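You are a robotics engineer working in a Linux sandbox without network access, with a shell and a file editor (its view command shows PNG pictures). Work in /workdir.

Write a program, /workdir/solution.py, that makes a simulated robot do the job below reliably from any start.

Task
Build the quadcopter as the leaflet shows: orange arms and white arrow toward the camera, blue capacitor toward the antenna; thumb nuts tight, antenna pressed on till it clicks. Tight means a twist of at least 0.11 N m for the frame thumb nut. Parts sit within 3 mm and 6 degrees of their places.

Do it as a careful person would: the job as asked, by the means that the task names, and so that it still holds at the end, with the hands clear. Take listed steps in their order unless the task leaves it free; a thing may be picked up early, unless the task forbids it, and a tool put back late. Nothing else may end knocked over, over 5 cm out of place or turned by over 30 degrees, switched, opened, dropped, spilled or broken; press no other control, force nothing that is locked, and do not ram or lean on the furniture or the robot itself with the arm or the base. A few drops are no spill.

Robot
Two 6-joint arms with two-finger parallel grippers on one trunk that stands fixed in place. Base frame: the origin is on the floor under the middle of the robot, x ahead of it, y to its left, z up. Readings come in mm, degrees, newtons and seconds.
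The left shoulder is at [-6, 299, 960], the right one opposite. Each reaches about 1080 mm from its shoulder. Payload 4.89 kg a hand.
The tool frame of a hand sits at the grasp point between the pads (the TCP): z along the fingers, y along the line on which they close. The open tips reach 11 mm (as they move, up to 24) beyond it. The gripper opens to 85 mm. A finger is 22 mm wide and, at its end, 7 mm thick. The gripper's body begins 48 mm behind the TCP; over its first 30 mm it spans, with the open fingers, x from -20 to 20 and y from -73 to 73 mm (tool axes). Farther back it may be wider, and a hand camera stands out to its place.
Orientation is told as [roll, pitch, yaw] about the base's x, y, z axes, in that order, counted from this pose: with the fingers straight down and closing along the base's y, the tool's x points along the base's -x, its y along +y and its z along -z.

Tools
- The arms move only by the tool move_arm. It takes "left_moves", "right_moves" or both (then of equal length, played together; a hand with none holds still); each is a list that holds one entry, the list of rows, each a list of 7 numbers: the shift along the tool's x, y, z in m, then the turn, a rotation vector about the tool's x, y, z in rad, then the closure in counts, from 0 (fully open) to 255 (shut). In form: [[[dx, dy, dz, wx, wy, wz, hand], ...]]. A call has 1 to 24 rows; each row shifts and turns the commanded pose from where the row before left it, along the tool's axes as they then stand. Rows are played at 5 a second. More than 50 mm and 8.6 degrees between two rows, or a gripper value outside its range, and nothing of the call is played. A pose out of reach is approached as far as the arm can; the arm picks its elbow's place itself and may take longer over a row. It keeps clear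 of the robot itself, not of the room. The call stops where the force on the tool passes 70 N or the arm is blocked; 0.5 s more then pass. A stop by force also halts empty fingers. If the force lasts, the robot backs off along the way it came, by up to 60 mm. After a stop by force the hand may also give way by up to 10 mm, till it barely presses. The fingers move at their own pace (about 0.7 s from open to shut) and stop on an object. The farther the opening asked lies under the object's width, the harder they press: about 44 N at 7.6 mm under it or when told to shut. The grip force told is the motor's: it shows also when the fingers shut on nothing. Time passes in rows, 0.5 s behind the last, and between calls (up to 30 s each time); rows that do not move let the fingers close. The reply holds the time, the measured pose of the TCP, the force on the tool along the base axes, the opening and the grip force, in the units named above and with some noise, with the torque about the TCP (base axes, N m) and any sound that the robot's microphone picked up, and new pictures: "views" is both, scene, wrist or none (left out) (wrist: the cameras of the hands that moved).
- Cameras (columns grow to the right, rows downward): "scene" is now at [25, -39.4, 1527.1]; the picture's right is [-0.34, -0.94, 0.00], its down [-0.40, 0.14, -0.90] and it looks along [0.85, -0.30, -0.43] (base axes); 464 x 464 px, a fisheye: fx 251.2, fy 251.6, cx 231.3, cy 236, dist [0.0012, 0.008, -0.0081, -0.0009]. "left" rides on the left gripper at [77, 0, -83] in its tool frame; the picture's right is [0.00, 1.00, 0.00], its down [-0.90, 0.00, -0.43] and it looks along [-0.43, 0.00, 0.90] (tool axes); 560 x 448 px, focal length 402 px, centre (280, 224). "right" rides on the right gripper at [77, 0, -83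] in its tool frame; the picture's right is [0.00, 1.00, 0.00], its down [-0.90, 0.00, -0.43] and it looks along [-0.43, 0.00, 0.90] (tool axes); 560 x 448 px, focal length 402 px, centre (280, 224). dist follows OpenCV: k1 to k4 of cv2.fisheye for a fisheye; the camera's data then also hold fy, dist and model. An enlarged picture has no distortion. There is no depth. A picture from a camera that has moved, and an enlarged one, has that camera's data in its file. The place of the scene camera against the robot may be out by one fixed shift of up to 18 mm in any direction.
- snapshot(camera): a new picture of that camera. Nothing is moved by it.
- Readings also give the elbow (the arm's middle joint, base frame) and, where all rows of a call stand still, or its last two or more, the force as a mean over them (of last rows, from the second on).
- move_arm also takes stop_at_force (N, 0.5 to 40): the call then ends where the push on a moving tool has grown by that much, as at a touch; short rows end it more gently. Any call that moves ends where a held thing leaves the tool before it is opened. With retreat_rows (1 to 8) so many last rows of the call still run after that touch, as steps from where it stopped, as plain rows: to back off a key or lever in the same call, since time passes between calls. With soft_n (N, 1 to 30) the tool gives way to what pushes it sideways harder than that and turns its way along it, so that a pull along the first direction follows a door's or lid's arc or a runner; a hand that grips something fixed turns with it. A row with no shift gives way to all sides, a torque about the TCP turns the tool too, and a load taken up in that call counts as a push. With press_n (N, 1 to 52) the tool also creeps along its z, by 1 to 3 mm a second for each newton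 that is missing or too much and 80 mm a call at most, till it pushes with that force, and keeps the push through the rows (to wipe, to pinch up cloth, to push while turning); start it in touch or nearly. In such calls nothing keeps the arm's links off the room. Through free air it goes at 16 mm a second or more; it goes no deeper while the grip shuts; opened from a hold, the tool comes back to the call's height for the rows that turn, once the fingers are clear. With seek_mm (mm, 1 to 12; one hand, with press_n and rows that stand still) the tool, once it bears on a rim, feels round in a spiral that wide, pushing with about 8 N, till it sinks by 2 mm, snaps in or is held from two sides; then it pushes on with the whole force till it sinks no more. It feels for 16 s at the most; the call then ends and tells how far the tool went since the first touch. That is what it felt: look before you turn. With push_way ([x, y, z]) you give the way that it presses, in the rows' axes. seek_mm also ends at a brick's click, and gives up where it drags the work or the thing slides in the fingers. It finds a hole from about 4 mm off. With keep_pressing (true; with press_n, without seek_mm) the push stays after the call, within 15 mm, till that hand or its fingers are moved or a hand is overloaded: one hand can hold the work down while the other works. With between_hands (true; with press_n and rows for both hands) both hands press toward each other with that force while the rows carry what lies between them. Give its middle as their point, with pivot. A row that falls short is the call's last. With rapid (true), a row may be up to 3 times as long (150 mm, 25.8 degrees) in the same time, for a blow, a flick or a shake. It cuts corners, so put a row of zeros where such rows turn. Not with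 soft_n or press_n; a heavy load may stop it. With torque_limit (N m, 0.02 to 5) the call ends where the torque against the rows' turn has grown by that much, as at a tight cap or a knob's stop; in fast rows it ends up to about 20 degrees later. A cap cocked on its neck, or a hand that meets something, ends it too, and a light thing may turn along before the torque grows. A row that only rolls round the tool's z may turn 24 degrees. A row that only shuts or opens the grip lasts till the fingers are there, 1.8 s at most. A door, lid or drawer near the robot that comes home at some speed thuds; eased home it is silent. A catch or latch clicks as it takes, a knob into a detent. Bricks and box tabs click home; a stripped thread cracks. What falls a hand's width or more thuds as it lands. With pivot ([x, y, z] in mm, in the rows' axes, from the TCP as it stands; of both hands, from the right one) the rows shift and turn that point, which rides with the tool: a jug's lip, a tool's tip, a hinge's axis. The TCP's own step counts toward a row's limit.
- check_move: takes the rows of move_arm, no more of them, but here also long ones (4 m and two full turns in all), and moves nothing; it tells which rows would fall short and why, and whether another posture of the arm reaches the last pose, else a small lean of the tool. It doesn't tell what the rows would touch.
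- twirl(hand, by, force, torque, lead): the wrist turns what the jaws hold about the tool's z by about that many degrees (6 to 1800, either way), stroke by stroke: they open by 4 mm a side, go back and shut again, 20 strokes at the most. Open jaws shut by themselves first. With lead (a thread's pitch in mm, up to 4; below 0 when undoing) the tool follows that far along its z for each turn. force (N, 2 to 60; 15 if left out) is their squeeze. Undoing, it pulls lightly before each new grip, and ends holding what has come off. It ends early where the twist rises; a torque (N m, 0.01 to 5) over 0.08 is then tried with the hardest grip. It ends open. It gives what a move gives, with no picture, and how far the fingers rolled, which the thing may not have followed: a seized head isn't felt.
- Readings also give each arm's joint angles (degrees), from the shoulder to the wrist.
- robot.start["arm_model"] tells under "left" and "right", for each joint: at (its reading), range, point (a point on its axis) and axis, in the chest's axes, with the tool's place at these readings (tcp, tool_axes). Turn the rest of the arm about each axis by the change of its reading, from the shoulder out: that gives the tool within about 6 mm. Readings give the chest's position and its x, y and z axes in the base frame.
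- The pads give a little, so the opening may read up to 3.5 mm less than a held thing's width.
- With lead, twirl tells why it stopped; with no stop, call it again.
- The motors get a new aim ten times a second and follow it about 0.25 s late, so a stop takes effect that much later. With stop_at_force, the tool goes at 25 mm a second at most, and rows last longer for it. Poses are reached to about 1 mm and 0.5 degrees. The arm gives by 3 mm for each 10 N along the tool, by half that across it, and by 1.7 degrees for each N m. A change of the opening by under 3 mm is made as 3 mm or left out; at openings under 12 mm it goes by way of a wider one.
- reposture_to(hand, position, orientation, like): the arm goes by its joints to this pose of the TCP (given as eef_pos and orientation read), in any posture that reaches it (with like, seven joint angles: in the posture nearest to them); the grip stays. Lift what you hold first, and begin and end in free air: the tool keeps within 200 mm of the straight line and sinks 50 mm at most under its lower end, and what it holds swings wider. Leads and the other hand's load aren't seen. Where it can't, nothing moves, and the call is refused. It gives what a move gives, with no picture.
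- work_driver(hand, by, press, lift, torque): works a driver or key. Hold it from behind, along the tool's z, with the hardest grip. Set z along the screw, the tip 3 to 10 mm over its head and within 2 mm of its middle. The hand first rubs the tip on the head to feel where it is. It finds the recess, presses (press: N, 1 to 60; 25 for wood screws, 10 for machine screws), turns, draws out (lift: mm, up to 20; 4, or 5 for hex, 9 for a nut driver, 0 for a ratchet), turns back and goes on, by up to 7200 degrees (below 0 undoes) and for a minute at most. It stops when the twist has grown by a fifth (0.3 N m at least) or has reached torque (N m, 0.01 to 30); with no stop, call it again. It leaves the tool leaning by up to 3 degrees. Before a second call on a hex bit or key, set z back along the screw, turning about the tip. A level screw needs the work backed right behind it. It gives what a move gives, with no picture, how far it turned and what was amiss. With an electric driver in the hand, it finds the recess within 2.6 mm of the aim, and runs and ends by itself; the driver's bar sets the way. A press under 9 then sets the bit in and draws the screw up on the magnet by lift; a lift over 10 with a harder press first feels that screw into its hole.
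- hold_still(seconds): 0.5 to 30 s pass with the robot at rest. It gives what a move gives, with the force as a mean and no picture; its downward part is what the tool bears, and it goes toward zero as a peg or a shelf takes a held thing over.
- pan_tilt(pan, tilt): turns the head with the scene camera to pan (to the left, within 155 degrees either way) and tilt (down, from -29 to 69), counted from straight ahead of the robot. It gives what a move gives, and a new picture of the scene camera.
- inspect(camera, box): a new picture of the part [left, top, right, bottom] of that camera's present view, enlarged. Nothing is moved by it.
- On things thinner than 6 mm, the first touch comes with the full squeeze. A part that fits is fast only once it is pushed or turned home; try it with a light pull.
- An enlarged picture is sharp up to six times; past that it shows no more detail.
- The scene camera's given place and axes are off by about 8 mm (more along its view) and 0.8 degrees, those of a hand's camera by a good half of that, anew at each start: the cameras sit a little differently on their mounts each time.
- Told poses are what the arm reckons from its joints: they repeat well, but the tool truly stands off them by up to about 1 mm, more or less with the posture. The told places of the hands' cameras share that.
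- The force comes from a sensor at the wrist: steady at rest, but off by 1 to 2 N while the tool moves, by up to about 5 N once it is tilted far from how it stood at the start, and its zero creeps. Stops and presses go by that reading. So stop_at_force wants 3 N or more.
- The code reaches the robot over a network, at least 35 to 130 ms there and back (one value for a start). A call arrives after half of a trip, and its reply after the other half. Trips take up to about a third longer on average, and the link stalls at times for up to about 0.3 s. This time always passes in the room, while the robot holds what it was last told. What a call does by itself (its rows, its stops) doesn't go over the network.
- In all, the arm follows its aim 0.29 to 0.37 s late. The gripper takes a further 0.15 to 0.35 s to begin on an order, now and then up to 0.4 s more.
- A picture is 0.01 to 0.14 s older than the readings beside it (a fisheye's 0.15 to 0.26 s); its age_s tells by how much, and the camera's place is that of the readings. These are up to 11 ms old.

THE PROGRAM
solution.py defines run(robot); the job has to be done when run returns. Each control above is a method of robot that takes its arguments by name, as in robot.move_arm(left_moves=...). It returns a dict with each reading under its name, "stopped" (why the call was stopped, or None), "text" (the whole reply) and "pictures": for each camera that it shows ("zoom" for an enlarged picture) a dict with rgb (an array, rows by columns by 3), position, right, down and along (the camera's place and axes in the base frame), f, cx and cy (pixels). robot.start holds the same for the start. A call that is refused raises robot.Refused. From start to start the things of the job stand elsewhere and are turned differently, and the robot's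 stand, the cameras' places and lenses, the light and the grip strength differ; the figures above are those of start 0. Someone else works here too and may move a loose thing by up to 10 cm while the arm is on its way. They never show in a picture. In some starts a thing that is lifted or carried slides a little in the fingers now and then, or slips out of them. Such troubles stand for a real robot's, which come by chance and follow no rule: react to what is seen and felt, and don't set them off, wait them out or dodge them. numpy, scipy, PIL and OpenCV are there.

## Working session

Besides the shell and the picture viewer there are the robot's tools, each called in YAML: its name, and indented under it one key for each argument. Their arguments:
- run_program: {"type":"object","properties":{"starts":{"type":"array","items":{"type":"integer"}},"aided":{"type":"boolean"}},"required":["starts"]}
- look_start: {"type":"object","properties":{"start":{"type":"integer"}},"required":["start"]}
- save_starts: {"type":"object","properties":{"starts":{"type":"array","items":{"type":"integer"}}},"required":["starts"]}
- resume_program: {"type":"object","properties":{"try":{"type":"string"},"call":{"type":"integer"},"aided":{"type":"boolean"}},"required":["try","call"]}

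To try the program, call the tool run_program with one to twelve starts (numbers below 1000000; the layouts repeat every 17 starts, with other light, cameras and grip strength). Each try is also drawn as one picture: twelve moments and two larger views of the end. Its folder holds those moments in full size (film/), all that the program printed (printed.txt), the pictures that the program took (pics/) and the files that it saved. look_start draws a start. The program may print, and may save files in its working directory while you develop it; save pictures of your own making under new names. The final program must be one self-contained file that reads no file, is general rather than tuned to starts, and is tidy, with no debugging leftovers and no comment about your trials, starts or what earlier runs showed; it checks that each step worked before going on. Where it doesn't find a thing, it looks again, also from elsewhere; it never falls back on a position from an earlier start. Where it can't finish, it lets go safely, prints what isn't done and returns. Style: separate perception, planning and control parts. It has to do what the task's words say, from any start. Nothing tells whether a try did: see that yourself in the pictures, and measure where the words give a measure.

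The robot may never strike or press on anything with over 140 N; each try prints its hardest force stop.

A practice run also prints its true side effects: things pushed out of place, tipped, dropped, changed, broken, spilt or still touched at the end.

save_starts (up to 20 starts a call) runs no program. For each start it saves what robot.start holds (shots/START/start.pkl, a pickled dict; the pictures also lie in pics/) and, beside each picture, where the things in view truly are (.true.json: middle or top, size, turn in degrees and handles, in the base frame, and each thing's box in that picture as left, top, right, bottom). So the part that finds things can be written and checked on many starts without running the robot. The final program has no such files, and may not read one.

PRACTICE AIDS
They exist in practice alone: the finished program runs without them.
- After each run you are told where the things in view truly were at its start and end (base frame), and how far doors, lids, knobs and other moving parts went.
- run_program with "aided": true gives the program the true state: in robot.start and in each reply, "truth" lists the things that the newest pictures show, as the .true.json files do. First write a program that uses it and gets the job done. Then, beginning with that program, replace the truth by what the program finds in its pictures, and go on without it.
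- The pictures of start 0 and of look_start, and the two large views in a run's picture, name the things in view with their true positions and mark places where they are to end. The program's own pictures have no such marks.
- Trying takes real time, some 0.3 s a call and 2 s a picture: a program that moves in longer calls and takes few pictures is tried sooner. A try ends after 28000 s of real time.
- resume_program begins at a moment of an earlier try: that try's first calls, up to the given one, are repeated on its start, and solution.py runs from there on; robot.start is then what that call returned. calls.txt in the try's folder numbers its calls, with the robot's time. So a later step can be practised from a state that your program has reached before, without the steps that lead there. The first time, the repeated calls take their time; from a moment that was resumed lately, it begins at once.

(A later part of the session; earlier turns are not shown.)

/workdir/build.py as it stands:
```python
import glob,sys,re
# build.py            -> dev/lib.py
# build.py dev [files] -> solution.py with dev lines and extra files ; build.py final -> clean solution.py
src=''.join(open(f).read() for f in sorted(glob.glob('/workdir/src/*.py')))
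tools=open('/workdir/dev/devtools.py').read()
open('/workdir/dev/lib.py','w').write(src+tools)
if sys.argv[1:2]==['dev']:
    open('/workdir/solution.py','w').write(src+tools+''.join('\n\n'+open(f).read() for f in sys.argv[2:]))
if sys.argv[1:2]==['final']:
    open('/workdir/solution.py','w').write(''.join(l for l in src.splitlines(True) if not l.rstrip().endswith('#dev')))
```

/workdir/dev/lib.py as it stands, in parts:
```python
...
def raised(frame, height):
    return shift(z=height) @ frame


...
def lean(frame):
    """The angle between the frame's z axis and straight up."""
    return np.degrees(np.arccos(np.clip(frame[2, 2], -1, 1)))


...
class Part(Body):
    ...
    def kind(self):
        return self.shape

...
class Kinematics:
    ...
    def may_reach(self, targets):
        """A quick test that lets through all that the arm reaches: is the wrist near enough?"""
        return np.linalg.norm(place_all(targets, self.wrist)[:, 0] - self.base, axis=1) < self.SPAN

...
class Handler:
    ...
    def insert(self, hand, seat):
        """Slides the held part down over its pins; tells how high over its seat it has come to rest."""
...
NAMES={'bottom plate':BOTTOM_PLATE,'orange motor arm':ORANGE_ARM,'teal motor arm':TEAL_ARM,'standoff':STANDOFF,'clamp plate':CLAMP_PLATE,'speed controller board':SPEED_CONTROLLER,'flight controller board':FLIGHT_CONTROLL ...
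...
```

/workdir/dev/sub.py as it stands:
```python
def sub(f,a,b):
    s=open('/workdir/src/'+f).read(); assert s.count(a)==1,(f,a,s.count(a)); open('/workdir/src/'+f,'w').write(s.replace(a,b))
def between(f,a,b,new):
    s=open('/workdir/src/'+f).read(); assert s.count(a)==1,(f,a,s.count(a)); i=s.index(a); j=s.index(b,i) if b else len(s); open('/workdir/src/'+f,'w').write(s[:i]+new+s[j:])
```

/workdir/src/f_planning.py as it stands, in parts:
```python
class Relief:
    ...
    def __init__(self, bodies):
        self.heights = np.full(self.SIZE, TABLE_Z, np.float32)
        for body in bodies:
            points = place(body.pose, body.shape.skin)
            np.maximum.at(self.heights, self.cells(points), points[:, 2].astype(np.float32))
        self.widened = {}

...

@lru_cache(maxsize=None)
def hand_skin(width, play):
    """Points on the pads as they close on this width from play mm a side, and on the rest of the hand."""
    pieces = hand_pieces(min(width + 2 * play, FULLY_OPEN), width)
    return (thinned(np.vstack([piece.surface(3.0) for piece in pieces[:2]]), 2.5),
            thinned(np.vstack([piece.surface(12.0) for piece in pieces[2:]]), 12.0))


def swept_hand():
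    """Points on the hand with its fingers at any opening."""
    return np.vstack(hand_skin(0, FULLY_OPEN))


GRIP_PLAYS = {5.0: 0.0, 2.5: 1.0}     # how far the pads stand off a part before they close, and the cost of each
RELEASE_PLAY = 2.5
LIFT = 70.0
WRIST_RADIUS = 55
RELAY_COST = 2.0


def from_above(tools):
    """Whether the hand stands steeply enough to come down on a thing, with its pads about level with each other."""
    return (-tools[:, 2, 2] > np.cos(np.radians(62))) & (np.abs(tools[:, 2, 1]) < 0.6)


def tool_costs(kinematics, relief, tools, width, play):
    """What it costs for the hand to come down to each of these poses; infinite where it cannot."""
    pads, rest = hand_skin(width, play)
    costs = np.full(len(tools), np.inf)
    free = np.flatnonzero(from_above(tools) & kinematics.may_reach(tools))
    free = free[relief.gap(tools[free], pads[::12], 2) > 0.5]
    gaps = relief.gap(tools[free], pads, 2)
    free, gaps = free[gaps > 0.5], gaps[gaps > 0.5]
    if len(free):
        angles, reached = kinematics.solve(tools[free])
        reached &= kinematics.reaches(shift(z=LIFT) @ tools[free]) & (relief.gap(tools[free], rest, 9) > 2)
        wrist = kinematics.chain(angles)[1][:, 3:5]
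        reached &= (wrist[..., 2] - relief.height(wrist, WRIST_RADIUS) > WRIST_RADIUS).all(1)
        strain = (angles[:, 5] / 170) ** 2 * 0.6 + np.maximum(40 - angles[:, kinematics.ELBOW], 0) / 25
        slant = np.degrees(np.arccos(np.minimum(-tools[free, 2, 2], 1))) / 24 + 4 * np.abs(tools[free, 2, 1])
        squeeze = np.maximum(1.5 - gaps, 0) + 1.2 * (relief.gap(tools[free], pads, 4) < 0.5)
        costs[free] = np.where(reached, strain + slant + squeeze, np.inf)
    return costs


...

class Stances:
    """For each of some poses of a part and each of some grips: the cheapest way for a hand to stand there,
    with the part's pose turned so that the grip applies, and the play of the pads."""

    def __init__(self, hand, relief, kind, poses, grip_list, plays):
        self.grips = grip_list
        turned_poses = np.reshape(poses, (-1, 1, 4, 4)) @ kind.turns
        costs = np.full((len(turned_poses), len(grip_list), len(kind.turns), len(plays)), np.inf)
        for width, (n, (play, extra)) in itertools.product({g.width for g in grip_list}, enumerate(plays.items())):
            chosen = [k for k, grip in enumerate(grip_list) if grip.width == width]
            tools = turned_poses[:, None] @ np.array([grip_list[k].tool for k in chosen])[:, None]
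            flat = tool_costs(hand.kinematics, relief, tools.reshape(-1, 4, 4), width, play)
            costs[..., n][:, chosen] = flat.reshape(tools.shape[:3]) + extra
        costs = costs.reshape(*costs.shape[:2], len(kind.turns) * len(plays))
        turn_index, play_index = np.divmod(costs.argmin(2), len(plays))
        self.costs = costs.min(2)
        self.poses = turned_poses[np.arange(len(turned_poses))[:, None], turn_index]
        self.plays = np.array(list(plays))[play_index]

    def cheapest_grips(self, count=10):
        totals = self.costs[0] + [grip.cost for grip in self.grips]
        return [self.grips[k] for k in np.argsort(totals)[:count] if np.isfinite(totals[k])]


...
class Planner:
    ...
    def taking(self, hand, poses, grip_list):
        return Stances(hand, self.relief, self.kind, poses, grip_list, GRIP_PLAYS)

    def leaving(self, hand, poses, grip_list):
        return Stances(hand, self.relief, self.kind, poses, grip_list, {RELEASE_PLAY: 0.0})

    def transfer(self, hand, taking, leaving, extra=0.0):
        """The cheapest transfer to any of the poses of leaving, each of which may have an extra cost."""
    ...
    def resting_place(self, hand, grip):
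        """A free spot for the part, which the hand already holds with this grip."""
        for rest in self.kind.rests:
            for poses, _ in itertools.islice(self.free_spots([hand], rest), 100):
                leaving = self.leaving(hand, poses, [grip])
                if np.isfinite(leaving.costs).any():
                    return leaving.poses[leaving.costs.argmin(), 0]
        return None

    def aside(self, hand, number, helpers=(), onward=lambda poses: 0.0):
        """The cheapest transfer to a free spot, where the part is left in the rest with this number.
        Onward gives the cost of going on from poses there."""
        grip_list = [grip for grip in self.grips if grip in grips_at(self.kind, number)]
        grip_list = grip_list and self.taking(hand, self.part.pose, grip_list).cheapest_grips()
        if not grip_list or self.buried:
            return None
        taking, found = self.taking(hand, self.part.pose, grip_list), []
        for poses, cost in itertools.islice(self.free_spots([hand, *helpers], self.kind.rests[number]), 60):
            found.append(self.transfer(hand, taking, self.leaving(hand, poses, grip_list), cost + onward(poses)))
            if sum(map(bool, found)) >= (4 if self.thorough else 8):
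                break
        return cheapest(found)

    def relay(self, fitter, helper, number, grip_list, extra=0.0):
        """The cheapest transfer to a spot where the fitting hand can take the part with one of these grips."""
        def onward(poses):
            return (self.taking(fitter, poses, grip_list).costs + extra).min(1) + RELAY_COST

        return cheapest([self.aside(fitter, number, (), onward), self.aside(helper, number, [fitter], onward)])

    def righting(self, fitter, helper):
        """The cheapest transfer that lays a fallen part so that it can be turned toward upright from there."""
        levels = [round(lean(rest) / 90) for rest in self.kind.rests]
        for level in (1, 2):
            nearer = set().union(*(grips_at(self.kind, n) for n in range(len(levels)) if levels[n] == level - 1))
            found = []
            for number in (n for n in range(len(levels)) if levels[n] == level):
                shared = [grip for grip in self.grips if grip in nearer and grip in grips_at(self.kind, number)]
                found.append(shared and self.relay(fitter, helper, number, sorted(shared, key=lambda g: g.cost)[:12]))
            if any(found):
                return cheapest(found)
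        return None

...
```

```bash
cd /workdir; cat > /tmp/e3.py <<'EOF'
import sys; sys.path.insert(0,'/workdir/dev')
from sub import *
between('f_planning.py','def from_above(tools):','    pads, rest = hand_skin(width, play)','''def slants(tools):
    """How far the hand leans from straight down."""
    return np.degrees(np.arccos(np.clip(-tools[:, 2, 2], -1, 1)))


def tool_costs(kinematics, relief, tools, width, play, steepest=TAKING_SLANT):
    """What it costs for the hand to come down to each of these poses; infinite where it cannot."""
''')
sub('f_planning.py','''    free = np.flatnonzero(from_above(tools) & kinematics.may_reach(tools))
''','''    uneven = np.abs(tools[:, 2, 1])     # one pad higher than the other
    free = np.flatnonzero((slants(tools) < steepest) & (uneven < 0.6) & kinematics.may_reach(tools))
''')
sub('f_planning.py','''        slant = np.degrees(np.arccos(np.minimum(-tools[free, 2, 2], 1))) / 24 + 4 * np.abs(tools[free, 2, 1])
''','')
sub('f_planning.py','''np.where(reached, strain + slant + squeeze, np.inf)''','''np.where(reached, strain + squeeze + slants(tools[free]) / 24 + 4 * uneven[free], np.inf)''')
between('f_planning.py','@lru_cache(maxsize=None)\ndef grips_at','class Stances:','''@lru_cache(maxsize=None)
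def grips_at(kind, number, leaving):
    """The grips with which a part can be taken from, or left on, a bare floor in the rest with this number."""
    usable = set()
    for grip in (*kind.grips, *kind.spare_grips):
        tools = kind.rests[number] @ kind.turns @ grip.tool
        tools = tools[(slants(tools) < (LEAVING_SLANT if leaving else TAKING_SLANT)) & (np.abs(tools[:, 2, 1]) < 0.1)]
        points = np.vstack(hand_skin(grip.width, RELEASE_PLAY))
        if ((tools[:, 2, :3] @ points.T).min(1) + tools[:, 2, 3] + leaving * SETTLING > 0.5).any():
            usable.add(grip)
    return usable


''')
sub('f_planning.py','''WRIST_RADIUS = 55
''','''WRIST_RADIUS = 55
TAKING_SLANT, LEAVING_SLANT = 62, 77
SETTLING = 3.0                        # how far a part that is being righted may sink once it is let go
''')
sub('f_planning.py','''    def __init__(self, hand, relief, kind, poses, grip_list, plays):''','''    def __init__(self, hand, relief, kind, poses, grip_list, plays, steepest):''')
sub('f_planning.py','''tools.reshape(-1, 4, 4), width, play)''','''tools.reshape(-1, 4, 4), width, play, steepest)''')
sub('f_planning.py','''grip_list, GRIP_PLAYS)''','''grip_list, GRIP_PLAYS, TAKING_SLANT)''')
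sub('f_planning.py','''grip_list, {RELEASE_PLAY: 0.0})''','''grip_list, {RELEASE_PLAY: 0.0}, LEAVING_SLANT)''')
sub('f_planning.py','''if grip in grips_at(self.kind, number)]
        grip_list = grip_list and''','''if grip in grips_at(self.kind, number, True)]
        grip_list = grip_list and''')
sub('f_planning.py','''            found.append(self.transfer(hand, taking, self.leaving(hand, poses, grip_list), cost + onward(poses)))
''','''            leaving = self.leaving(hand, raised(poses, SETTLING * self.thorough), grip_list)
            found.append(np.isfinite(leaving.costs).any() and self.transfer(hand, taking, leaving, cost + onward(poses)))
''')
between('f_planning.py','''            nearer = set().union''','''            if any(found):''','''            nearer = [grips_at(self.kind, n, True) for n in range(len(levels)) if levels[n] == level - 1]
            found = []
            for number in (n for n in range(len(levels)) if levels[n] == level):
                shared = grips_at(self.kind, number, False) & set().union(*nearer)
                shared = sorted((grip for grip in self.grips if grip in shared), key=lambda grip: grip.cost)[:12]
                found.append(shared and self.relay(fitter, helper, number, shared))
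''')
sub('f_planning.py','''                leaving = self.leaving(hand, poses, [grip])
''','''                leaving = self.leaving(hand, raised(poses, SETTLING), [grip])
''')
EOF
python3 /tmp/e3.py && python3 build.py && cat > dev/t34.py <<'EOF'
from rp import *
t=time.time()
for k in NAMES.values():
    t=time.time(); S=[grips_at(k,n,False) for n in range(len(k.rests))]; L=[grips_at(k,n,True) for n in range(len(k.rests))]
    print(k.name,len(k.grips),len(k.spare_grips),[round(lean(r)) for r in k.rests],'%.1fs'%(time.time()-t)); print([[len(b&a) for a in L] for b in S])
EOF
python3 dev/t34.py
```

```text
bottom plate 28 864 [0] 0.0s
[[190]]
orange motor arm 124 2592 [5, 0, 90, 90] 0.4s
[[343, 343, 3, 3], [376, 392, 3, 3], [2, 2, 361, 0], [2, 2, 0, 361]]
teal motor arm 124 2592 [5, 0, 90, 90] 0.3s
[[343, 343, 3, 3], [376, 392, 3, 3], [2, 2, 361, 0], [2, 2, 0, 361]]
standoff 28 165 [0, 90] 0.0s
[[101, 12], [9, 47]]
clamp plate 28 468 [0, 75, 75, 180] 0.1s
[[36, 23, 23, 0], [33, 335, 335, 46], [33, 335, 335, 46], [0, 48, 48, 138]]
speed controller 84 1296 [0, 75, 75, 180] 0.2s
[[114, 38, 50, 0], [54, 402, 0, 3], [69, 0, 458, 9], [0, 6, 12, 120]]
flight controller 168 1296 [0, 75, 75, 180] 0.2s
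[[162, 29, 29, 0], [36, 246, 0, 3], [36, 0, 246, 3], [0, 1, 1, 66]]
nose camera 56 1440 [0, 90, 90, 90, 180] 0.2s
[[266, 18, 18, 18, 0], [14, 212, 17, 17, 14], [14, 19, 255, 0, 9], [14, 19, 0, 255, 9], [0, 15, 7, 7, 214]]
top plate 105 864 [0, 75, 75, 180] 0.1s
[[30, 28, 28, 0], [59, 690, 690, 14], [59, 690, 690, 14], [0, 0, 0, 20]]
thumb nut 71 240 [0, 90, 180] 0.1s
[[94, 12, 0], [4, 106, 0], [0, 1, 16]]
antenna 15 261 [0, 88] 0.0s
[[96, 46], [42, 154]]
```

```bash
cd /workdir && wc -l src/* && cat build.py && cat src/a_geometry.py src/b_shapes.py
```

```text
   124 src/a_geometry.py
   267 src/b_shapes.py
   202 src/bb_kinds.py
   284 src/c_vision.py
   183 src/cc_finding.py
    60 src/ce_fixtures.py
   293 src/d_bench.py
    67 src/e_kinematics.py
   337 src/f_planning.py
   193 src/g_control.py
   115 src/h_looking.py
   199 src/i_handling.py
   116 src/j_job.py
  2440 total
import glob,sys,re
# build.py            -> dev/lib.py
# build.py dev [files] -> solution.py with dev lines and extra files ; build.py final -> clean solution.py
src=''.join(open(f).read() for f in sorted(glob.glob('/workdir/src/*.py')))
tools=open('/workdir/dev/devtools.py').read()
open('/workdir/dev/lib.py','w').write(src+tools)
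if sys.argv[1:2]==['dev']:
    open('/workdir/solution.py','w').write(src+tools+''.join('\n\n'+open(f).read() for f in sys.argv[2:]))
if sys.argv[1:2]==['final']:
    open('/workdir/solution.py','w').write(''.join(l for l in src.splitlines(True) if not l.rstrip().endswith('#dev')))
"""Builds the quadcopter of the leaflet with a two-armed robot.

The right hand does all the fitting; the left hand passes over the parts that the right cannot reach.
Lengths are in mm, angles in degrees, poses are 4 x 4 matrices in the robot's base frame.

Sections: geometry, shapes of the parts, perception, planning, control, the job.
"""
import itertools
from collections import Counter
from dataclasses import dataclass, field, replace
from functools import cached_property, lru_cache

import cv2
import numpy as np
from scipy import ndimage
from scipy.linalg import block_diag
from scipy.spatial import ConvexHull
from scipy.spatial.transform import Rotation


class Trouble(Exception):
    """A step did not go as planned; it may be tried again."""


class Impasse(Exception):
    """The job cannot be taken any further."""


# ======================================================================================================
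# Geometry
# ======================================================================================================

UP = np.array([0.0, 0.0, 1.0])
FINGERS_DOWN = np.diag([-1.0, 1.0, -1.0, 1.0])


def pose(position=(0, 0, 0), rotation=None):
    result = np.eye(4)
    result[:3, 3] = position
    if rotation is not None:
        result[:3, :3] = rotation
    return result


def shift(x=0.0, y=0.0, z=0.0):
    return pose((x, y, z))


def raised(frame, height):
    return shift(z=height) @ frame


def turn(axis, degrees):
    """A turn about the axis named 'x', 'y' or 'z'."""
    i, j = {"x": (1, 2), "y": (2, 0), "z": (0, 1)}[axis]
    cos, sin = np.cos(np.radians(degrees)), np.sin(np.radians(degrees))
    result = np.eye(4)
    result[i, i], result[i, j], result[j, i], result[j, j] = cos, -sin, sin, cos
    return result


def spun(frame, point, degrees):
    """The frame, turned about the upright line through one of its points."""
    pivot = shift(*place(frame, point))
    return pivot @ turn("z", degrees) @ inverse(pivot) @ frame


def from_vector(radians):
    return Rotation.from_rotvec(radians).as_matrix()


def to_vector(rotation):
    return Rotation.from_matrix(rotation[:3, :3]).as_rotvec()


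def inverse(frame):
    return pose(-frame[:3, :3].T @ frame[:3, 3], frame[:3, :3].T)


def place(frame, points):
    """Points given in a frame, expressed in that frame's parent."""
    return np.asarray(points, float) @ frame[:3, :3].T + frame[:3, 3]


def place_all(frames, points):
    return points @ frames[:, :3, :3].transpose(0, 2, 1) + frames[:, None, :3, 3]


def unit(vectors):
    return vectors / np.maximum(np.linalg.norm(vectors, axis=-1, keepdims=True), 1e-12)


def heading(frame):
    return np.degrees(np.arctan2(frame[..., 1, 0], frame[..., 0, 0]))


def lean(frame):
    """The angle between the frame's z axis and straight up."""
    return np.degrees(np.arccos(np.clip(frame[2, 2], -1, 1)))


def distance(a, b):
    return float(np.linalg.norm(a[:3, 3] - b[:3, 3]))


def angle_between(a, b):
    return float(np.degrees(np.linalg.norm(to_vector(a[:3, :3].T @ b[:3, :3]))))


def blend(a, b, share):
    """The pose that lies this share of the way from a to b."""
    rotation = a[:3, :3] @ from_vector(share * to_vector(a[:3, :3].T @ b[:3, :3]))
    return pose(a[:3, 3] + share * (b[:3, 3] - a[:3, 3]), rotation)


def aligning(source, target):
    """The smallest rotation that takes one direction to another."""
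    axis = np.cross(source, target)
    return from_vector(unit(axis) * np.arctan2(np.linalg.norm(axis), source @ target))


def levelled(frame):
    """The frame, tipped by the least that sets its z axis straight up."""
    return pose(frame[:3, 3], aligning(frame[:3, 2], UP) @ frame[:3, :3])


# ======================================================================================================
# Shapes: every thing is a set of convex, coloured pieces
# ======================================================================================================

TABLE_Z = 740.0
TRAY_FLOOR = 4.0
CORNERS = [(1, 1), (1, -1), (-1, -1), (-1, 1)]
STUDS = [(32.0 * a, 21.0 * b) for a, b in CORNERS]
STACK_PINS = [(15.25 * a, 15.25 * b) for a, b in CORNERS]
CAMERA_PINS = [(62.0, 11.5), (62.0, -11.5)]
SOCKET = (-82.0, 0.0)
MOTOR = (105.0, 0.0)
STUD_TOP = 55.0
PEG_SPACING = 15.0


class Piece:
    """A convex solid of one colour. Holes are convex outlines that run through it along z."""

    def __init__(self, vertices, colour, holes=(), traced=True):
        self.vertices = np.asarray(vertices, float)
        self.colour = colour
        self.holes = [np.asarray(hole, float) for hole in holes]
        self.traced = traced and colour != "metal"
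        hull = ConvexHull(self.vertices)
        self.triangles = self.vertices[hull.simplices]
        self.planes = np.unique(hull.equations.round(5), axis=0)
        self.hole_planes = [ConvexHull(hole).equations for hole in self.holes]
        self.low, self.high = self.vertices.min(0), self.vertices.max(0)
        self.centre = (self.low + self.high) / 2
        self.radius = np.linalg.norm(self.vertices - self.centre, axis=1).max()

    def moved(self, frame, traced=True):
        """The piece at another pose, which has to be upright if the piece has holes."""
        holes = [place(frame, at_height(hole, 0))[:, :2] for hole in self.holes]
        return Piece(place(frame, self.vertices), self.colour, holes, self.traced and traced)

    def entry(self, origin, rays):
        """How far along each unit ray the piece is met; infinite where it is missed."""
        result = np.full(len(rays), np.inf)
        offset = self.centre - origin
        near = np.flatnonzero((rays @ offset) ** 2 >= offset @ offset - self.radius ** 2)
        if not len(near):
            return result
        rays = rays[near]
        slope = rays @ self.planes[:, :3].T
        slope[np.abs(slope) < 1e-9] = 1e-9
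        reach = -(self.planes[:, :3] @ origin + self.planes[:, 3]) / slope
        enters = np.where(slope < 0, reach, -np.inf).max(1)
        hit = (enters < np.where(slope > 0, reach, np.inf).min(1)) & (enters > 0)
        for planes in self.hole_planes:
            through = hit.copy()
            for z in (self.low[2], self.high[2]):
                spot = origin[:2] + rays[:, :2] * ((z - origin[2]) / (rays[:, 2:] + 1e-12))
                through &= (spot @ planes[:, :2].T + planes[:, 2]).max(1) < 0
            hit &= ~through
        result[near[hit]] = enters[hit]
        return result

    def surface(self, spacing):
        """Points spread over the piece's faces."""
        points = [self.vertices]
        for a, b, c in self.triangles:
            steps = int(max(np.linalg.norm(b - a), np.linalg.norm(c - a), np.linalg.norm(c - b)) / spacing) + 1
            u, v = np.mgrid[:steps + 1, :steps + 1].reshape(2, -1) / steps
            inside = u + v <= 1 + 1e-9
            points.append(a + u[inside, None] * (b - a) + v[inside, None] * (c - a))
        return thinned(np.vstack(points), spacing * 0.7)


def thinned(points, spacing):
    cells = (points / spacing).round().astype(np.int64) @ (1, 1 << 20, 1 << 40)
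    return points[np.unique(cells, return_index=True)[1]]


def circle(diameter, at=(0, 0), sides=20, start=0.0):
    angles = np.radians(start + np.arange(sides) * 360 / sides)
    return np.asarray(at) + diameter / 2 * np.c_[np.cos(angles), np.sin(angles)]


def rectangle(x0, x1, y0, y1):
    return np.array([(x0, y0), (x1, y0), (x1, y1), (x0, y1)], float)


def mirrored(upper_half):
    """A counter-clockwise outline from its corners with y > 0, listed from front to back."""
    upper_half = np.asarray(upper_half, float)
    return np.vstack([upper_half, upper_half[::-1] * (1, -1)])


def rounded(outline, cut):
    """The outline with each corner bent round, from that far before it to that far behind it."""
    points = []
    cuts = np.broadcast_to(cut, len(outline))
    for before, corner, after, size in zip(np.roll(outline, 1, 0), outline, np.roll(outline, -1, 0), cuts):
        a, b = corner + size * unit(before - corner), corner + size * unit(after - corner)
        points += [(1 - t) ** 2 * a + 2 * t * (1 - t) * corner + t ** 2 * b for t in (0, 1 / 3, 2 / 3, 1)]
    return np.array(points)


def at_height(outline, z):
    return np.c_[outline, np.full(len(outline), float(z))]


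def slab(outline, z0, z1, colour, holes=(), traced=True):
    return Piece(np.vstack([at_height(outline, z0), at_height(outline, z1)]), colour, holes, traced)


def box(x0, x1, y0, y1, z0, z1, colour, traced=True):
    return slab(rectangle(x0, x1, min(y0, y1), max(y0, y1)), z0, z1, colour, traced=traced)


def turned(profile, colour, at=(0, 0), traced=True):
    """A round piece from its (diameter, height) pairs."""
    return Piece(np.vstack([at_height(circle(d, at), z) for d, z in profile]), colour, traced=traced)


def bore(diameter, z, at=(0, 0)):
    """The dark mouth of a deep hole in a face at height z."""
    return turned([(diameter, z - 0.02), (diameter, z + 0.02)], "bore", at)


def arrow(tail, neck, tip, shaft, head, z, colour):
    return [box(tail, neck, -shaft / 2, shaft / 2, z, z + 0.15, colour),
            slab(np.array([(neck, -head / 2), (tip, 0), (neck, head / 2)]), z, z + 0.15, colour)]


def bottom_plate_pieces():
    outline = rounded(mirrored([(78, 17.95), (40, 28.9), (-40, 28.9), (-92.9, 9.95)]), 6.9)
    windows = [rounded(rectangle(-8.1, 8.1, -9.1, 9.1), 4.2), rounded(rectangle(-68.1, -49.9, -5.1, 5.1), 4.2)]
    pieces = [slab(outline, 8.8, 10.8, "black", windows)] + arrow(49, 56, 63.1, 3.4, 9.9, 11.1, "orange")
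    for x, y in STUDS:
        peg = (x - np.sign(x) * PEG_SPACING / 2 ** 0.5, y - np.sign(y) * PEG_SPACING / 2 ** 0.5)
        pieces += [turned([(14, 0), (14, 8.8)], "black", (x, y), traced=False),
                   turned([(4, 11), (4, 43.2)], "metal", (x, y)),
                   turned([(4.06, 43.2), (4.06, STUD_TOP - 1.2), (1.9, STUD_TOP)], "steel", (x, y)),
                   turned([(4, 11), (4, 14.3), (2, 15.6)], "metal", peg)]
    pieces += [turned([(3.6, 11), (3.6, 21.5), (1.6, 23)], "metal", at) for at in CAMERA_PINS]
    return pieces + [turned([(14, 0), (14, 8.8)], "black", (-80, 0), traced=False),
                     slab(circle(11, SOCKET, 6, 30), 11.1, 14.8, "gold"),
                     turned([(6, 14.8), (6, 21.8), (4.6, 22.8)], "gold", SOCKET)]


def motor_arm_pieces(colour):
    root = rounded(mirrored([(34.1, 5.45), (10, 6.35), (-20.35, 6.35)]), [0.1, 5, 4.4, 4.4, 5, 0.1])
    sleeve = [at_height(rectangle(34.1, 61.9, -6.15, 6.15), z) for z in (0.25, 6.95)]
    return [slab(root, 0.25, 4.75, "black", [circle(4.55), circle(4.55, (-PEG_SPACING, 0))]),
            box(20, 34.1, -3.3, 3.3, 4.75, 7, "black"),
            Piece(np.vstack(sleeve + [at_height(rectangle(34.7, 61.3, -5.55, 5.55), 7.7)]), colour),
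            slab(rectangle(61.9, 80.9, -5.65, 5.65), 0.25, 4.75, "black"), box(61.9, 92, -3.3, 3.3, 4.75, 7, "black"),
            slab(np.vstack([[(80.9, 5.65), (80.9, -5.65)], circle(28.7, MOTOR)]), 0.25, 4.75, "black"),
            turned([(18, -11), (27.5, -1), (27.5, 0.25)], colour, MOTOR, traced=False),
            turned([(27.8, 4.75), (27.8, 20.4), (26, 21.1)], "black", MOTOR),
            turned([(25, 21.1), (24, 21.6)], "metal", MOTOR), turned([(5, 21.6), (5, 38)], "metal", MOTOR)]


def clamp_plate_pieces():
    holes = [circle(4.45, at) for at in STUDS] + [circle(16.2)]
    pieces = [slab(rounded(rectangle(-40.9, 40.9, -28.9, 28.9), 8.8), 0.2, 2.3, "black", holes)]
    for at in STACK_PINS:
        pieces += [slab(circle(5.9, at, 6), 2.5, 5.5, "steel"),
                   turned([(3, 5.5), (3, 22.5), (1.4, 24)], "metal", at)]
    return pieces


def grommets(colour):
    pieces = []
    for at in STACK_PINS:
        pieces += [turned([(6.5, 0), (7.25, 1.2), (7.25, 3.2)], colour, at, traced=False),
                   turned([(7.25, 4.9), (7.25, 6.9), (6.5, 8)], colour, at), bore(3.8, 8, at)]
    return pieces


def speed_controller_pieces():
    can = turned([(8.7, 0), (9.7, 0.6), (9.7, 14.7), (8.7, 15.3)], "blue")
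    return grommets("purple") + [
        slab(rounded(rectangle(-20.9, 20.9, -20.9, 20.9), 3.8), 3.3, 4.9, "green"),
        box(-10.4, 10.4, -16.9, 16.9, 4.9, 7.9, "red"), box(-11, 11, -17, 17, 0.2, 3.3, "black", traced=False),
        box(-11.5, 11.5, 17.5, 20.9, 4.9, 5, "metal"), box(-11.5, 11.5, -20.9, -17.5, 4.9, 5, "metal"),
        box(-23, -19, -2.5, 2.5, 4.9, 6, "metal"), can.moved(shift(-38.2, 0, 5.1) @ turn("y", 90))]


def flight_controller_pieces():
    return grommets("yellow") + arrow(2, 10, 18, 3.9, 11.2, 4.95, "white") + [
        slab(rounded(rectangle(-19.45, 19.45, -19.45, 19.45), 4), 3.3, 4.95, "blue"),
        box(-10, 0, -5, 5, 4.95, 6, "black"), box(-17, -11.8, -8.2, 8.2, 4.95, 5.5, "metal"),
        box(-6, 6, 14, 18.9, 4.95, 7.85, "white"), box(-4.4, 4.4, -19.3, -12.3, 4.95, 8, "metal"),
        box(-11, 11, -15, 15, 0.2, 3.3, "black", traced=False)]


def nose_camera_pieces():
    lens = turned([(13.5, -1), (16, 4), (16, 8.6), (12, 11.3)], "black")
    pieces = [box(-9.9, 7.6, -16, 16, 0, 4.8, "crimson"), box(-8.9, 4.8, -9.4, 9.4, 4.8, 24.6, "black"),
              lens.moved(shift(6, 0, 16.3) @ turn("y", 75))]
    for side in (1, -1):
        pieces += [slab(rounded(rectangle(-10, 6.9, *sorted((9.4 * side, 16 * side))), 1.2), 4.8, 24, "crimson"),
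                   bore(4.3, 24, (0, 11.6 * side))]
    return pieces


def standoff_pieces():
    return [turned([(10.2, 0), (11, 0.5), (11, 27.5), (10.2, 28)], "red")]


def top_plate_pieces():
    outline = rounded(mirrored([(67.9, 16.9), (40, 28.9), (-40, 28.9), (-67.9, 16.9)]), 6.8)
    holes = [circle(4.45, at) for at in STUDS]
    holes += [rounded(rectangle(-10.9, 10.9, y - 1.6, y + 1.6), 1.2) for y in (22.5, -22.5)]
    holes += [rounded(rectangle(x - 4.55, x + 4.55, -8.05, 8.05), 3.2) for x in (56.4, -56.4)]
    return [slab(outline, 0.2, 2.3, "black", holes), box(-45.8, 45.8, -9.9, 9.9, 2.5, 3.75, "grey")]


def nut_pieces():
    return [turned([(13, 0), (13, 2.8)], "gold"), turned([(17.9, 2.8), (17.9, 11.9)], "gold"),
            bore(4.15, 11.9), bore(4.15, 0)]


def antenna_pieces():
    return [turned([(12.5, 0), (12.5, 10.7)], "gold"), turned([(12, 10.7), (12, 18), (6, 20)], "black"),
            turned([(5.1, 20), (5.1, 53)], "black"),
            turned([(6.3, 53), (17.7, 57.4), (17.7, 69.9), (14.6, 72)], "red")]


def tray_pieces(length, ribs, pegs=()):
    """A tray whose x axis points away from the robot, with its label at the near side."""
    a, b, rim = 112, length / 2, 10.5
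    pieces = [slab(rounded(rectangle(-a, a, -b, b), 8), 0, TRAY_FLOOR, "tray"),
              box(-104, -94, -46, 46, TRAY_FLOOR, TRAY_FLOOR + 0.2, "metal")]
    pieces += [box(4 - a, a - 4, side * (b - 3.5), side * b, TRAY_FLOOR, rim, "tray") for side in (1, -1)]
    pieces += [box(x, x + 3.5, 4 - b, b - 4, TRAY_FLOOR, rim, "tray") for x in (-a, a - 3.5)]
    pieces += [box(x - p, x + p, y - q, y + q, TRAY_FLOOR, top, "tray") for x, y, p, q, top in ribs]
    return pieces + [turned([(4, TRAY_FLOOR), (4, 16)], "tray", at) for at in pegs]


def leaflet_pieces():
    """The standing leaflet, with its origin in the middle of its lower front edge."""
    return [Piece([(x, y, z) for y in (210, -210) for x, z in ((0, 0), (120, 265), (193, 0))], "white")]


FINGER_WIDTH = 22.0
FULLY_OPEN = 85.2


def fingertip(opening):
    """How far the fingers' ends lie beyond the TCP."""
    return float(np.interp(opening, [0, 11, 18.5, 32.5, 45, 58.5, 72.5, 85.2],
                           [24.3, 24.6, 24.5, 23.6, 21.9, 19.6, 15.7, 11.1]))


def hand_pieces(opening, closing_to=None):
    """The gripper in its tool frame: two pads, their links, and the housings of the drive and the camera.
    With closing_to, the pads fill the room that they sweep."""
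    half, edge = opening / 2, FINGER_WIDTH / 2
    closing_to = opening if closing_to is None else closing_to
    pads, links = [], []
    for side in (1, -1):
        def level(x, inner, outer, z):
            return [(a * x, side * y, z) for a in (1, -1) for y in (inner, outer)]
        tip, root = fingertip(closing_to), fingertip(opening) - 37
        pads.append(Piece(level(edge, closing_to / 2, half + 7, tip) + level(edge, closing_to / 2, half + 14, root),
                          "hand"))
        links.append(Piece(level(14, half + 2, half + 17, root) + level(20, half + 2, half + 31, root - 22)
                           + level(20, 5, half / 2 + 52, -78), "hand"))
    return pads + links + [box(-38, 38, -44, 44, -150, -62, "hand"), box(38, 105, -28, 28, -125, -62, "hand"),
                           turned([(125, -300), (125, -140)], "hand")]
```

```bash
cd /workdir && cat src/bb_kinds.py
```

```text
class Shape:
    """Pieces that belong together."""

    def __init__(self, pieces):
        self.pieces = pieces
        self.vertices = np.vstack([piece.vertices for piece in pieces])
        self.low, self.high = self.vertices.min(0), self.vertices.max(0)
        self.centre = (self.low + self.high) / 2
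        self.radius = np.linalg.norm(self.vertices - self.centre, axis=1).max()

    @cached_property
    def skin(self):
        return thinned(np.vstack([piece.surface(1.2) for piece in self.pieces]), 0.8)

    @cached_property
    def rough_skin(self):
        return thinned(self.skin, 4.0)


@dataclass(eq=False)
class Body:
    """A shape at a pose."""
    shape: Shape
    pose: np.ndarray

    @property
    def pieces(self):
        return self.shape.pieces

    @property
    def centre(self):
        return place(self.pose, self.shape.centre)

    def at(self, new_pose):
        return Body(self.shape, new_pose)

    def vertices(self):
        return place(self.pose, self.shape.vertices)

    def crossed_by(self, origin, rays):
        """Whether any of the unit rays, given in the body's frame, comes near it."""
        offset = self.shape.centre - origin
        return bool(((rays @ offset) ** 2 >= offset @ offset - self.shape.radius ** 2).any())


# ======================================================================================================
# The kit: how each part is gripped, how it may lie, and where it goes
# ======================================================================================================

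@dataclass(eq=False)
class Grip:
    tool: np.ndarray    # the tool's pose in the part's frame
    width: float
    cost: float
    fits: bool          # whether the part can be fitted with it, or only moved
    plunge: float       # how much farther the fingers go down if they meet nothing


def grips(width, spots, tilts=(0, 15, 30), sides=(0, 180), frame=np.eye(4), fits=True, deepest=np.inf):
    """Grips that close along the y axis of a frame on the part. Each spot is the x and z of the fingertips and
    a cost. The hand may lean by the tilts in the plane of its pads, with its camera on either side.
    Thin parts need all the depth there is: beside them the fingers feel their way down to the deepest z."""
    found = []
    for (x, z, cost), side, tilt in itertools.product(spots, sides, sorted({*tilts, *(-t for t in tilts)})):
        tips = frame @ shift(x, 0, z + 6 * np.sin(np.radians(abs(tilt)))) @ turn("z", side)
        tool = tips @ turn("y", tilt) @ FINGERS_DOWN @ shift(z=-fingertip(width))
        found.append(Grip(tool, width, cost + (tilt < 0) * 0.3 + (side != 0) * 0.7, fits, max(z - deepest, 0)))
    return found


def grips_round(width, frame, depths=(6, 3.2, 1), cost=0.0, angles=range(0, 360, 15), sides=(0, 180)):
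    """Grips from all round the y axis of a frame on the part. The fingertips reach past it by the depths."""
    found = []
    for angle, side, depth, offset in itertools.product(angles, sides, depths, (0, 7.5, -7.5)):
        tips = frame @ turn("y", angle) @ turn("z", side) @ shift(offset, 0, -depth)
        shallow = max(depths) - depth
        found.append(Grip(tips @ FINGERS_DOWN @ shift(z=-fingertip(width)), width,
                          cost + shallow / 4 + abs(offset) / 10, False, min(shallow, 3)))
    return found


class Kind(Shape):
    """A kind of part. Spare grips serve when it has fallen or lies in a tight place; turns are the moves that
    leave it looking and fitting the same; rests are the ways in which it can be laid on a flat floor, the proper
    one first; slide is how far it goes down over its pins; perch is how high above the floor it may be expected,
    for parts that lie on ribs or on other parts; foot is the point about which it may rock as it lies."""

    def __init__(self, name, pieces, key_colour, grip_list=(), spare_grips=(), slide=0.0, turns=(np.eye(4),),
                 rests=(np.eye(4),), perch=0.0, foot=None):
        super().__init__(pieces)
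        self.name, self.key_colour, self.grips, self.spare_grips = name, key_colour, grip_list, spare_grips
        self.slide, self.perch, self.foot = slide, perch, foot
        self.turns = np.array(turns)
        self.rests = [raised(rest, -place(rest, self.vertices)[:, 2].min()) for rest in rests]
        self.round = len(turns) > 2
        self.key = Shape([piece for piece in pieces if piece.colour == key_colour and piece.traced])

    def turned_like(self, frame, model):
        """Of the poses that look the same as this one, the one that is nearest to the model."""
        options = frame @ self.turns
        return options[np.einsum("nij,ij->n", options[:, :3, :3], model[:3, :3]).argmax()]

    def alike(self, a, b, apart, turned_by):
        """Whether two poses differ by less than so many mm and degrees."""
        a = self.turned_like(a, b)
        angle = lean(inverse(b) @ a) if self.round else angle_between(a, b)
        return np.linalg.norm(place(a, self.centre) - place(b, self.centre)) < apart and angle < turned_by


HALF_TURNS = [np.eye(4), turn("z", 180)]
ROUND = [turn("z", angle) for angle in range(0, 360, 15)]
SIDES = [turn("x", 90), turn("x", -90)]
UPSIDE_DOWN = turn("y", 180)
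# A flat part is turned over by standing it on its edge, leaning so that it tips the right way up.
FLAT_RESTS = [np.eye(4), turn("y", 75), turn("y", -75), UPSIDE_DOWN]
SHALLOW, STEEP = (0, 10, 20, 30), (0, 15, 30, 45)
ACROSS = (75, 90, 105)
FACE_DEPTHS = (7, 3.2, 1, -1.5)
BOARD_SPOTS = [(x, z, abs(x) / 6 + cost) for x in (0, 7, -7) for z, cost in ((1, 0), (3.2, 1))]
PLATE_SPOTS = [(x, z, abs(x) / 15 + cost) for x in (0, 12, -12, 25, -25) for z, cost in ((-3, 0), (0.9, 1), (3.2, 3))]


def motor_arm(colour):
    held = grips(12.4, [(48, -3, 0), (48, 0.8, 0.8)]) + grips(12, [(72, -2, 2.5), (24, 0.8, 2.5)])
    for spin in ROUND[::2]:
        held += grips(28, [(0, 11, 3)], STEEP, [0], shift(*MOTOR) @ spin, fits=False)
    spare = grips_round(12.4, shift(48, 0, 4)) + grips_round(28, shift(*MOTOR, 13), cost=1)
    for width, x, z, cost in ((7.4, 48, 4, 0), (6.8, 74, 3.6, 1), (4.5, 5, 2.5, 3)):
        spare += grips_round(width, shift(x, 0, z) @ SIDES[0], FACE_DEPTHS, cost)
    return Kind(f"{colour} motor arm", motor_arm_pieces(colour), colour, held, spare, slide=44, foot=(*MOTOR, -11),
                rests=[turn("y", -5.4), np.eye(4), *(turn("y", -3.7) @ side for side in SIDES)])


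BOTTOM_PLATE = Kind("bottom plate", bottom_plate_pieces(), "black", grips(58, [(0, 4, 0), (0, 7, 1)], STEEP),
                    [grip for x in (22, -22) for grip in grips_round(58, shift(x, 0, 9.8))])
ORANGE_ARM, TEAL_ARM = motor_arm("orange"), motor_arm("teal")
CLAMP_PLATE = Kind("clamp plate", clamp_plate_pieces(), "black",
                   grips(33.5, [(13, 9, 0)], STEEP) + grips(33.5, [(13, 9, 0)], STEEP, frame=turn("z", 90), fits=False),
                   grips_round(58, shift(z=1.2), cost=1) + grips_round(33.5, shift(15.25, 0, 15), angles=(-60, 60)),
                   slide=39, turns=HALF_TURNS, rests=FLAT_RESTS, perch=9)
SPEED_CONTROLLER = Kind("speed controller", speed_controller_pieces(), "red",
                        grips(42, BOARD_SPOTS, SHALLOW, deepest=-2),
                        [grip for x in (0, 9, -9) for grip in grips_round(42, shift(x, 0, 4))],
                        slide=18.5, rests=FLAT_RESTS)
FLIGHT_CONTROLLER = Kind("flight controller", flight_controller_pieces(), "blue",
                         grips(39, BOARD_SPOTS, SHALLOW, deepest=-2)
                         + grips(39, BOARD_SPOTS, SHALLOW, frame=turn("z", 90), fits=False, deepest=-2),
                         [grip for x in (9, -9) for grip in grips_round(39, shift(x, 0, 4))]
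                         + grips_round(39, shift(z=4) @ turn("z", 90)), slide=10.5, rests=FLAT_RESTS)
NOSE_CAMERA = Kind("nose camera", nose_camera_pieces(), "crimson",
                   grips(32, [(-1.5, 6, 0), (-1.5, 11, 0.4), (3, 11, 1)], STEEP)
                   + grips(28.5, [(0, 6, 2)], STEEP, frame=shift(4.2) @ turn("z", 90), fits=False),
                   grips_round(32, shift(-1.5, 0, 12), FACE_DEPTHS)
                   + grips_round(24.6, shift(-2, 0, 12.3) @ SIDES[0], FACE_DEPTHS)
                   + grips_round(28.5, shift(4.2, 0, 15) @ turn("z", 90), (7, 4), cost=2),
                   slide=12, rests=[np.eye(4), turn("y", -90), *SIDES, UPSIDE_DOWN])
STANDOFF = Kind("standoff", standoff_pieces(), "red",
                grips(10.5, [(0, 13, 0), (0, 19, 0.8), (5, 15, 1), (-5, 15, 1)], STEEP, [0]),
                grips_round(10.5, shift(z=21), angles=range(-120, 121, 15), sides=[0])
                + grips_round(28, shift(z=14) @ SIDES[0], FACE_DEPTHS, cost=0.5, angles=[0], sides=[0]), slide=36.5,
                turns=ROUND + [shift(z=28) @ turn("x", 180) @ spin for spin in ROUND], rests=[np.eye(4), turn("y", 90)])
TOP_PLATE = Kind("top plate", top_plate_pieces(), "black", grips(58, PLATE_SPOTS, SHALLOW, [0], deepest=-5),
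                 grips_round(58, shift(z=1.2)) + grips_round(58, shift(28, 0, 1.2), cost=1),
                 slide=8.5, turns=HALF_TURNS, rests=FLAT_RESTS, perch=9)
NUT = Kind("thumb nut", nut_pieces(), "gold",
           grips(17, [(0, 3, 0)], [0], [0])
           + grips(17, [(x, z, 0.1 + abs(x) / 6 + (z - 3) / 3) for x in (0, 4, -4, 7.5, -7.5) for z in (3, 6)],
                   (0, 12, 24, 36), [0], fits=False),
           grips_round(17, shift(z=7.3), sides=[0])
           + grips_round(11.9, shift(z=6) @ SIDES[0], FACE_DEPTHS, cost=0.5, angles=[0]),
           slide=6, turns=ROUND, rests=[np.eye(4), turn("y", 90), UPSIDE_DOWN])
ANTENNA = Kind("antenna", antenna_pieces(), "red",
               grips(17.6, [(0, 53, 0)], (0, 15), [0])
               + grips(17.6, [(0, 53, 0), (2, 54, 0.5), (-2, 54, 0.5)], (30, 45), [0], fits=False),
               grips_round(17.6, shift(z=63), angles=range(-120, 121, 15), sides=[0])
               + grips_round(12.3, shift(z=10), cost=1, angles=ACROSS)
               + grips_round(5.1, shift(z=36), cost=1, angles=ACROSS),
               slide=8, turns=ROUND, rests=[np.eye(4), turn("y", 87.5)])

ARM_TRAY = Kind("arm tray", tray_pieces(270, [(x, -4.5, 14, 3.5, 15) for x in (-67.5, -17.5, 32.5, 82.5)]), "tray")
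PLATE_TRAY = Kind("plate tray", tray_pieces(280, [(56, y, 17.5, 3.5, 13) for y in (14, -24.5)]
                                            + [(x, -106, 3.5, 20, 13) for x in (-30, 40)],
                                            [(-25.5, y) for y in (107.5, 61, 14.5, -31)]), "tray")
LEAFLET = Kind("leaflet", leaflet_pieces(), "white")

# The steps of the leaflet: each part with its seat in the bottom plate's frame.
LEAFLET_STEPS = [
    *[(ORANGE_ARM if x > 0 else TEAL_ARM, shift(x, y, 11) @ turn("z", np.sign(y) * (45 if x > 0 else 135)))
      for x, y in STUDS],
    (CLAMP_PLATE, shift(z=16)),
    (SPEED_CONTROLLER, shift(z=21.5)),
    (FLIGHT_CONTROLLER, shift(z=29.5)),
    (NOSE_CAMERA, shift(CAMERA_PINS[0][0], 0, 11)),
    *[(STANDOFF, shift(x, y, 18.5)) for x, y in STUDS],
    (TOP_PLATE, shift(z=46.5)),
    *[(NUT, shift(*STUDS[corner], 49)) for corner in (0, 2, 1, 3)],
    (ANTENNA, shift(*SOCKET, 15)),
]
KIT = Counter([BOTTOM_PLATE] + [kind for kind, _ in LEAFLET_STEPS])
FINISHED_DRONE = Shape(BOTTOM_PLATE.pieces + [p.moved(seat) for kind, seat in LEAFLET_STEPS for p in kind.pieces])
```

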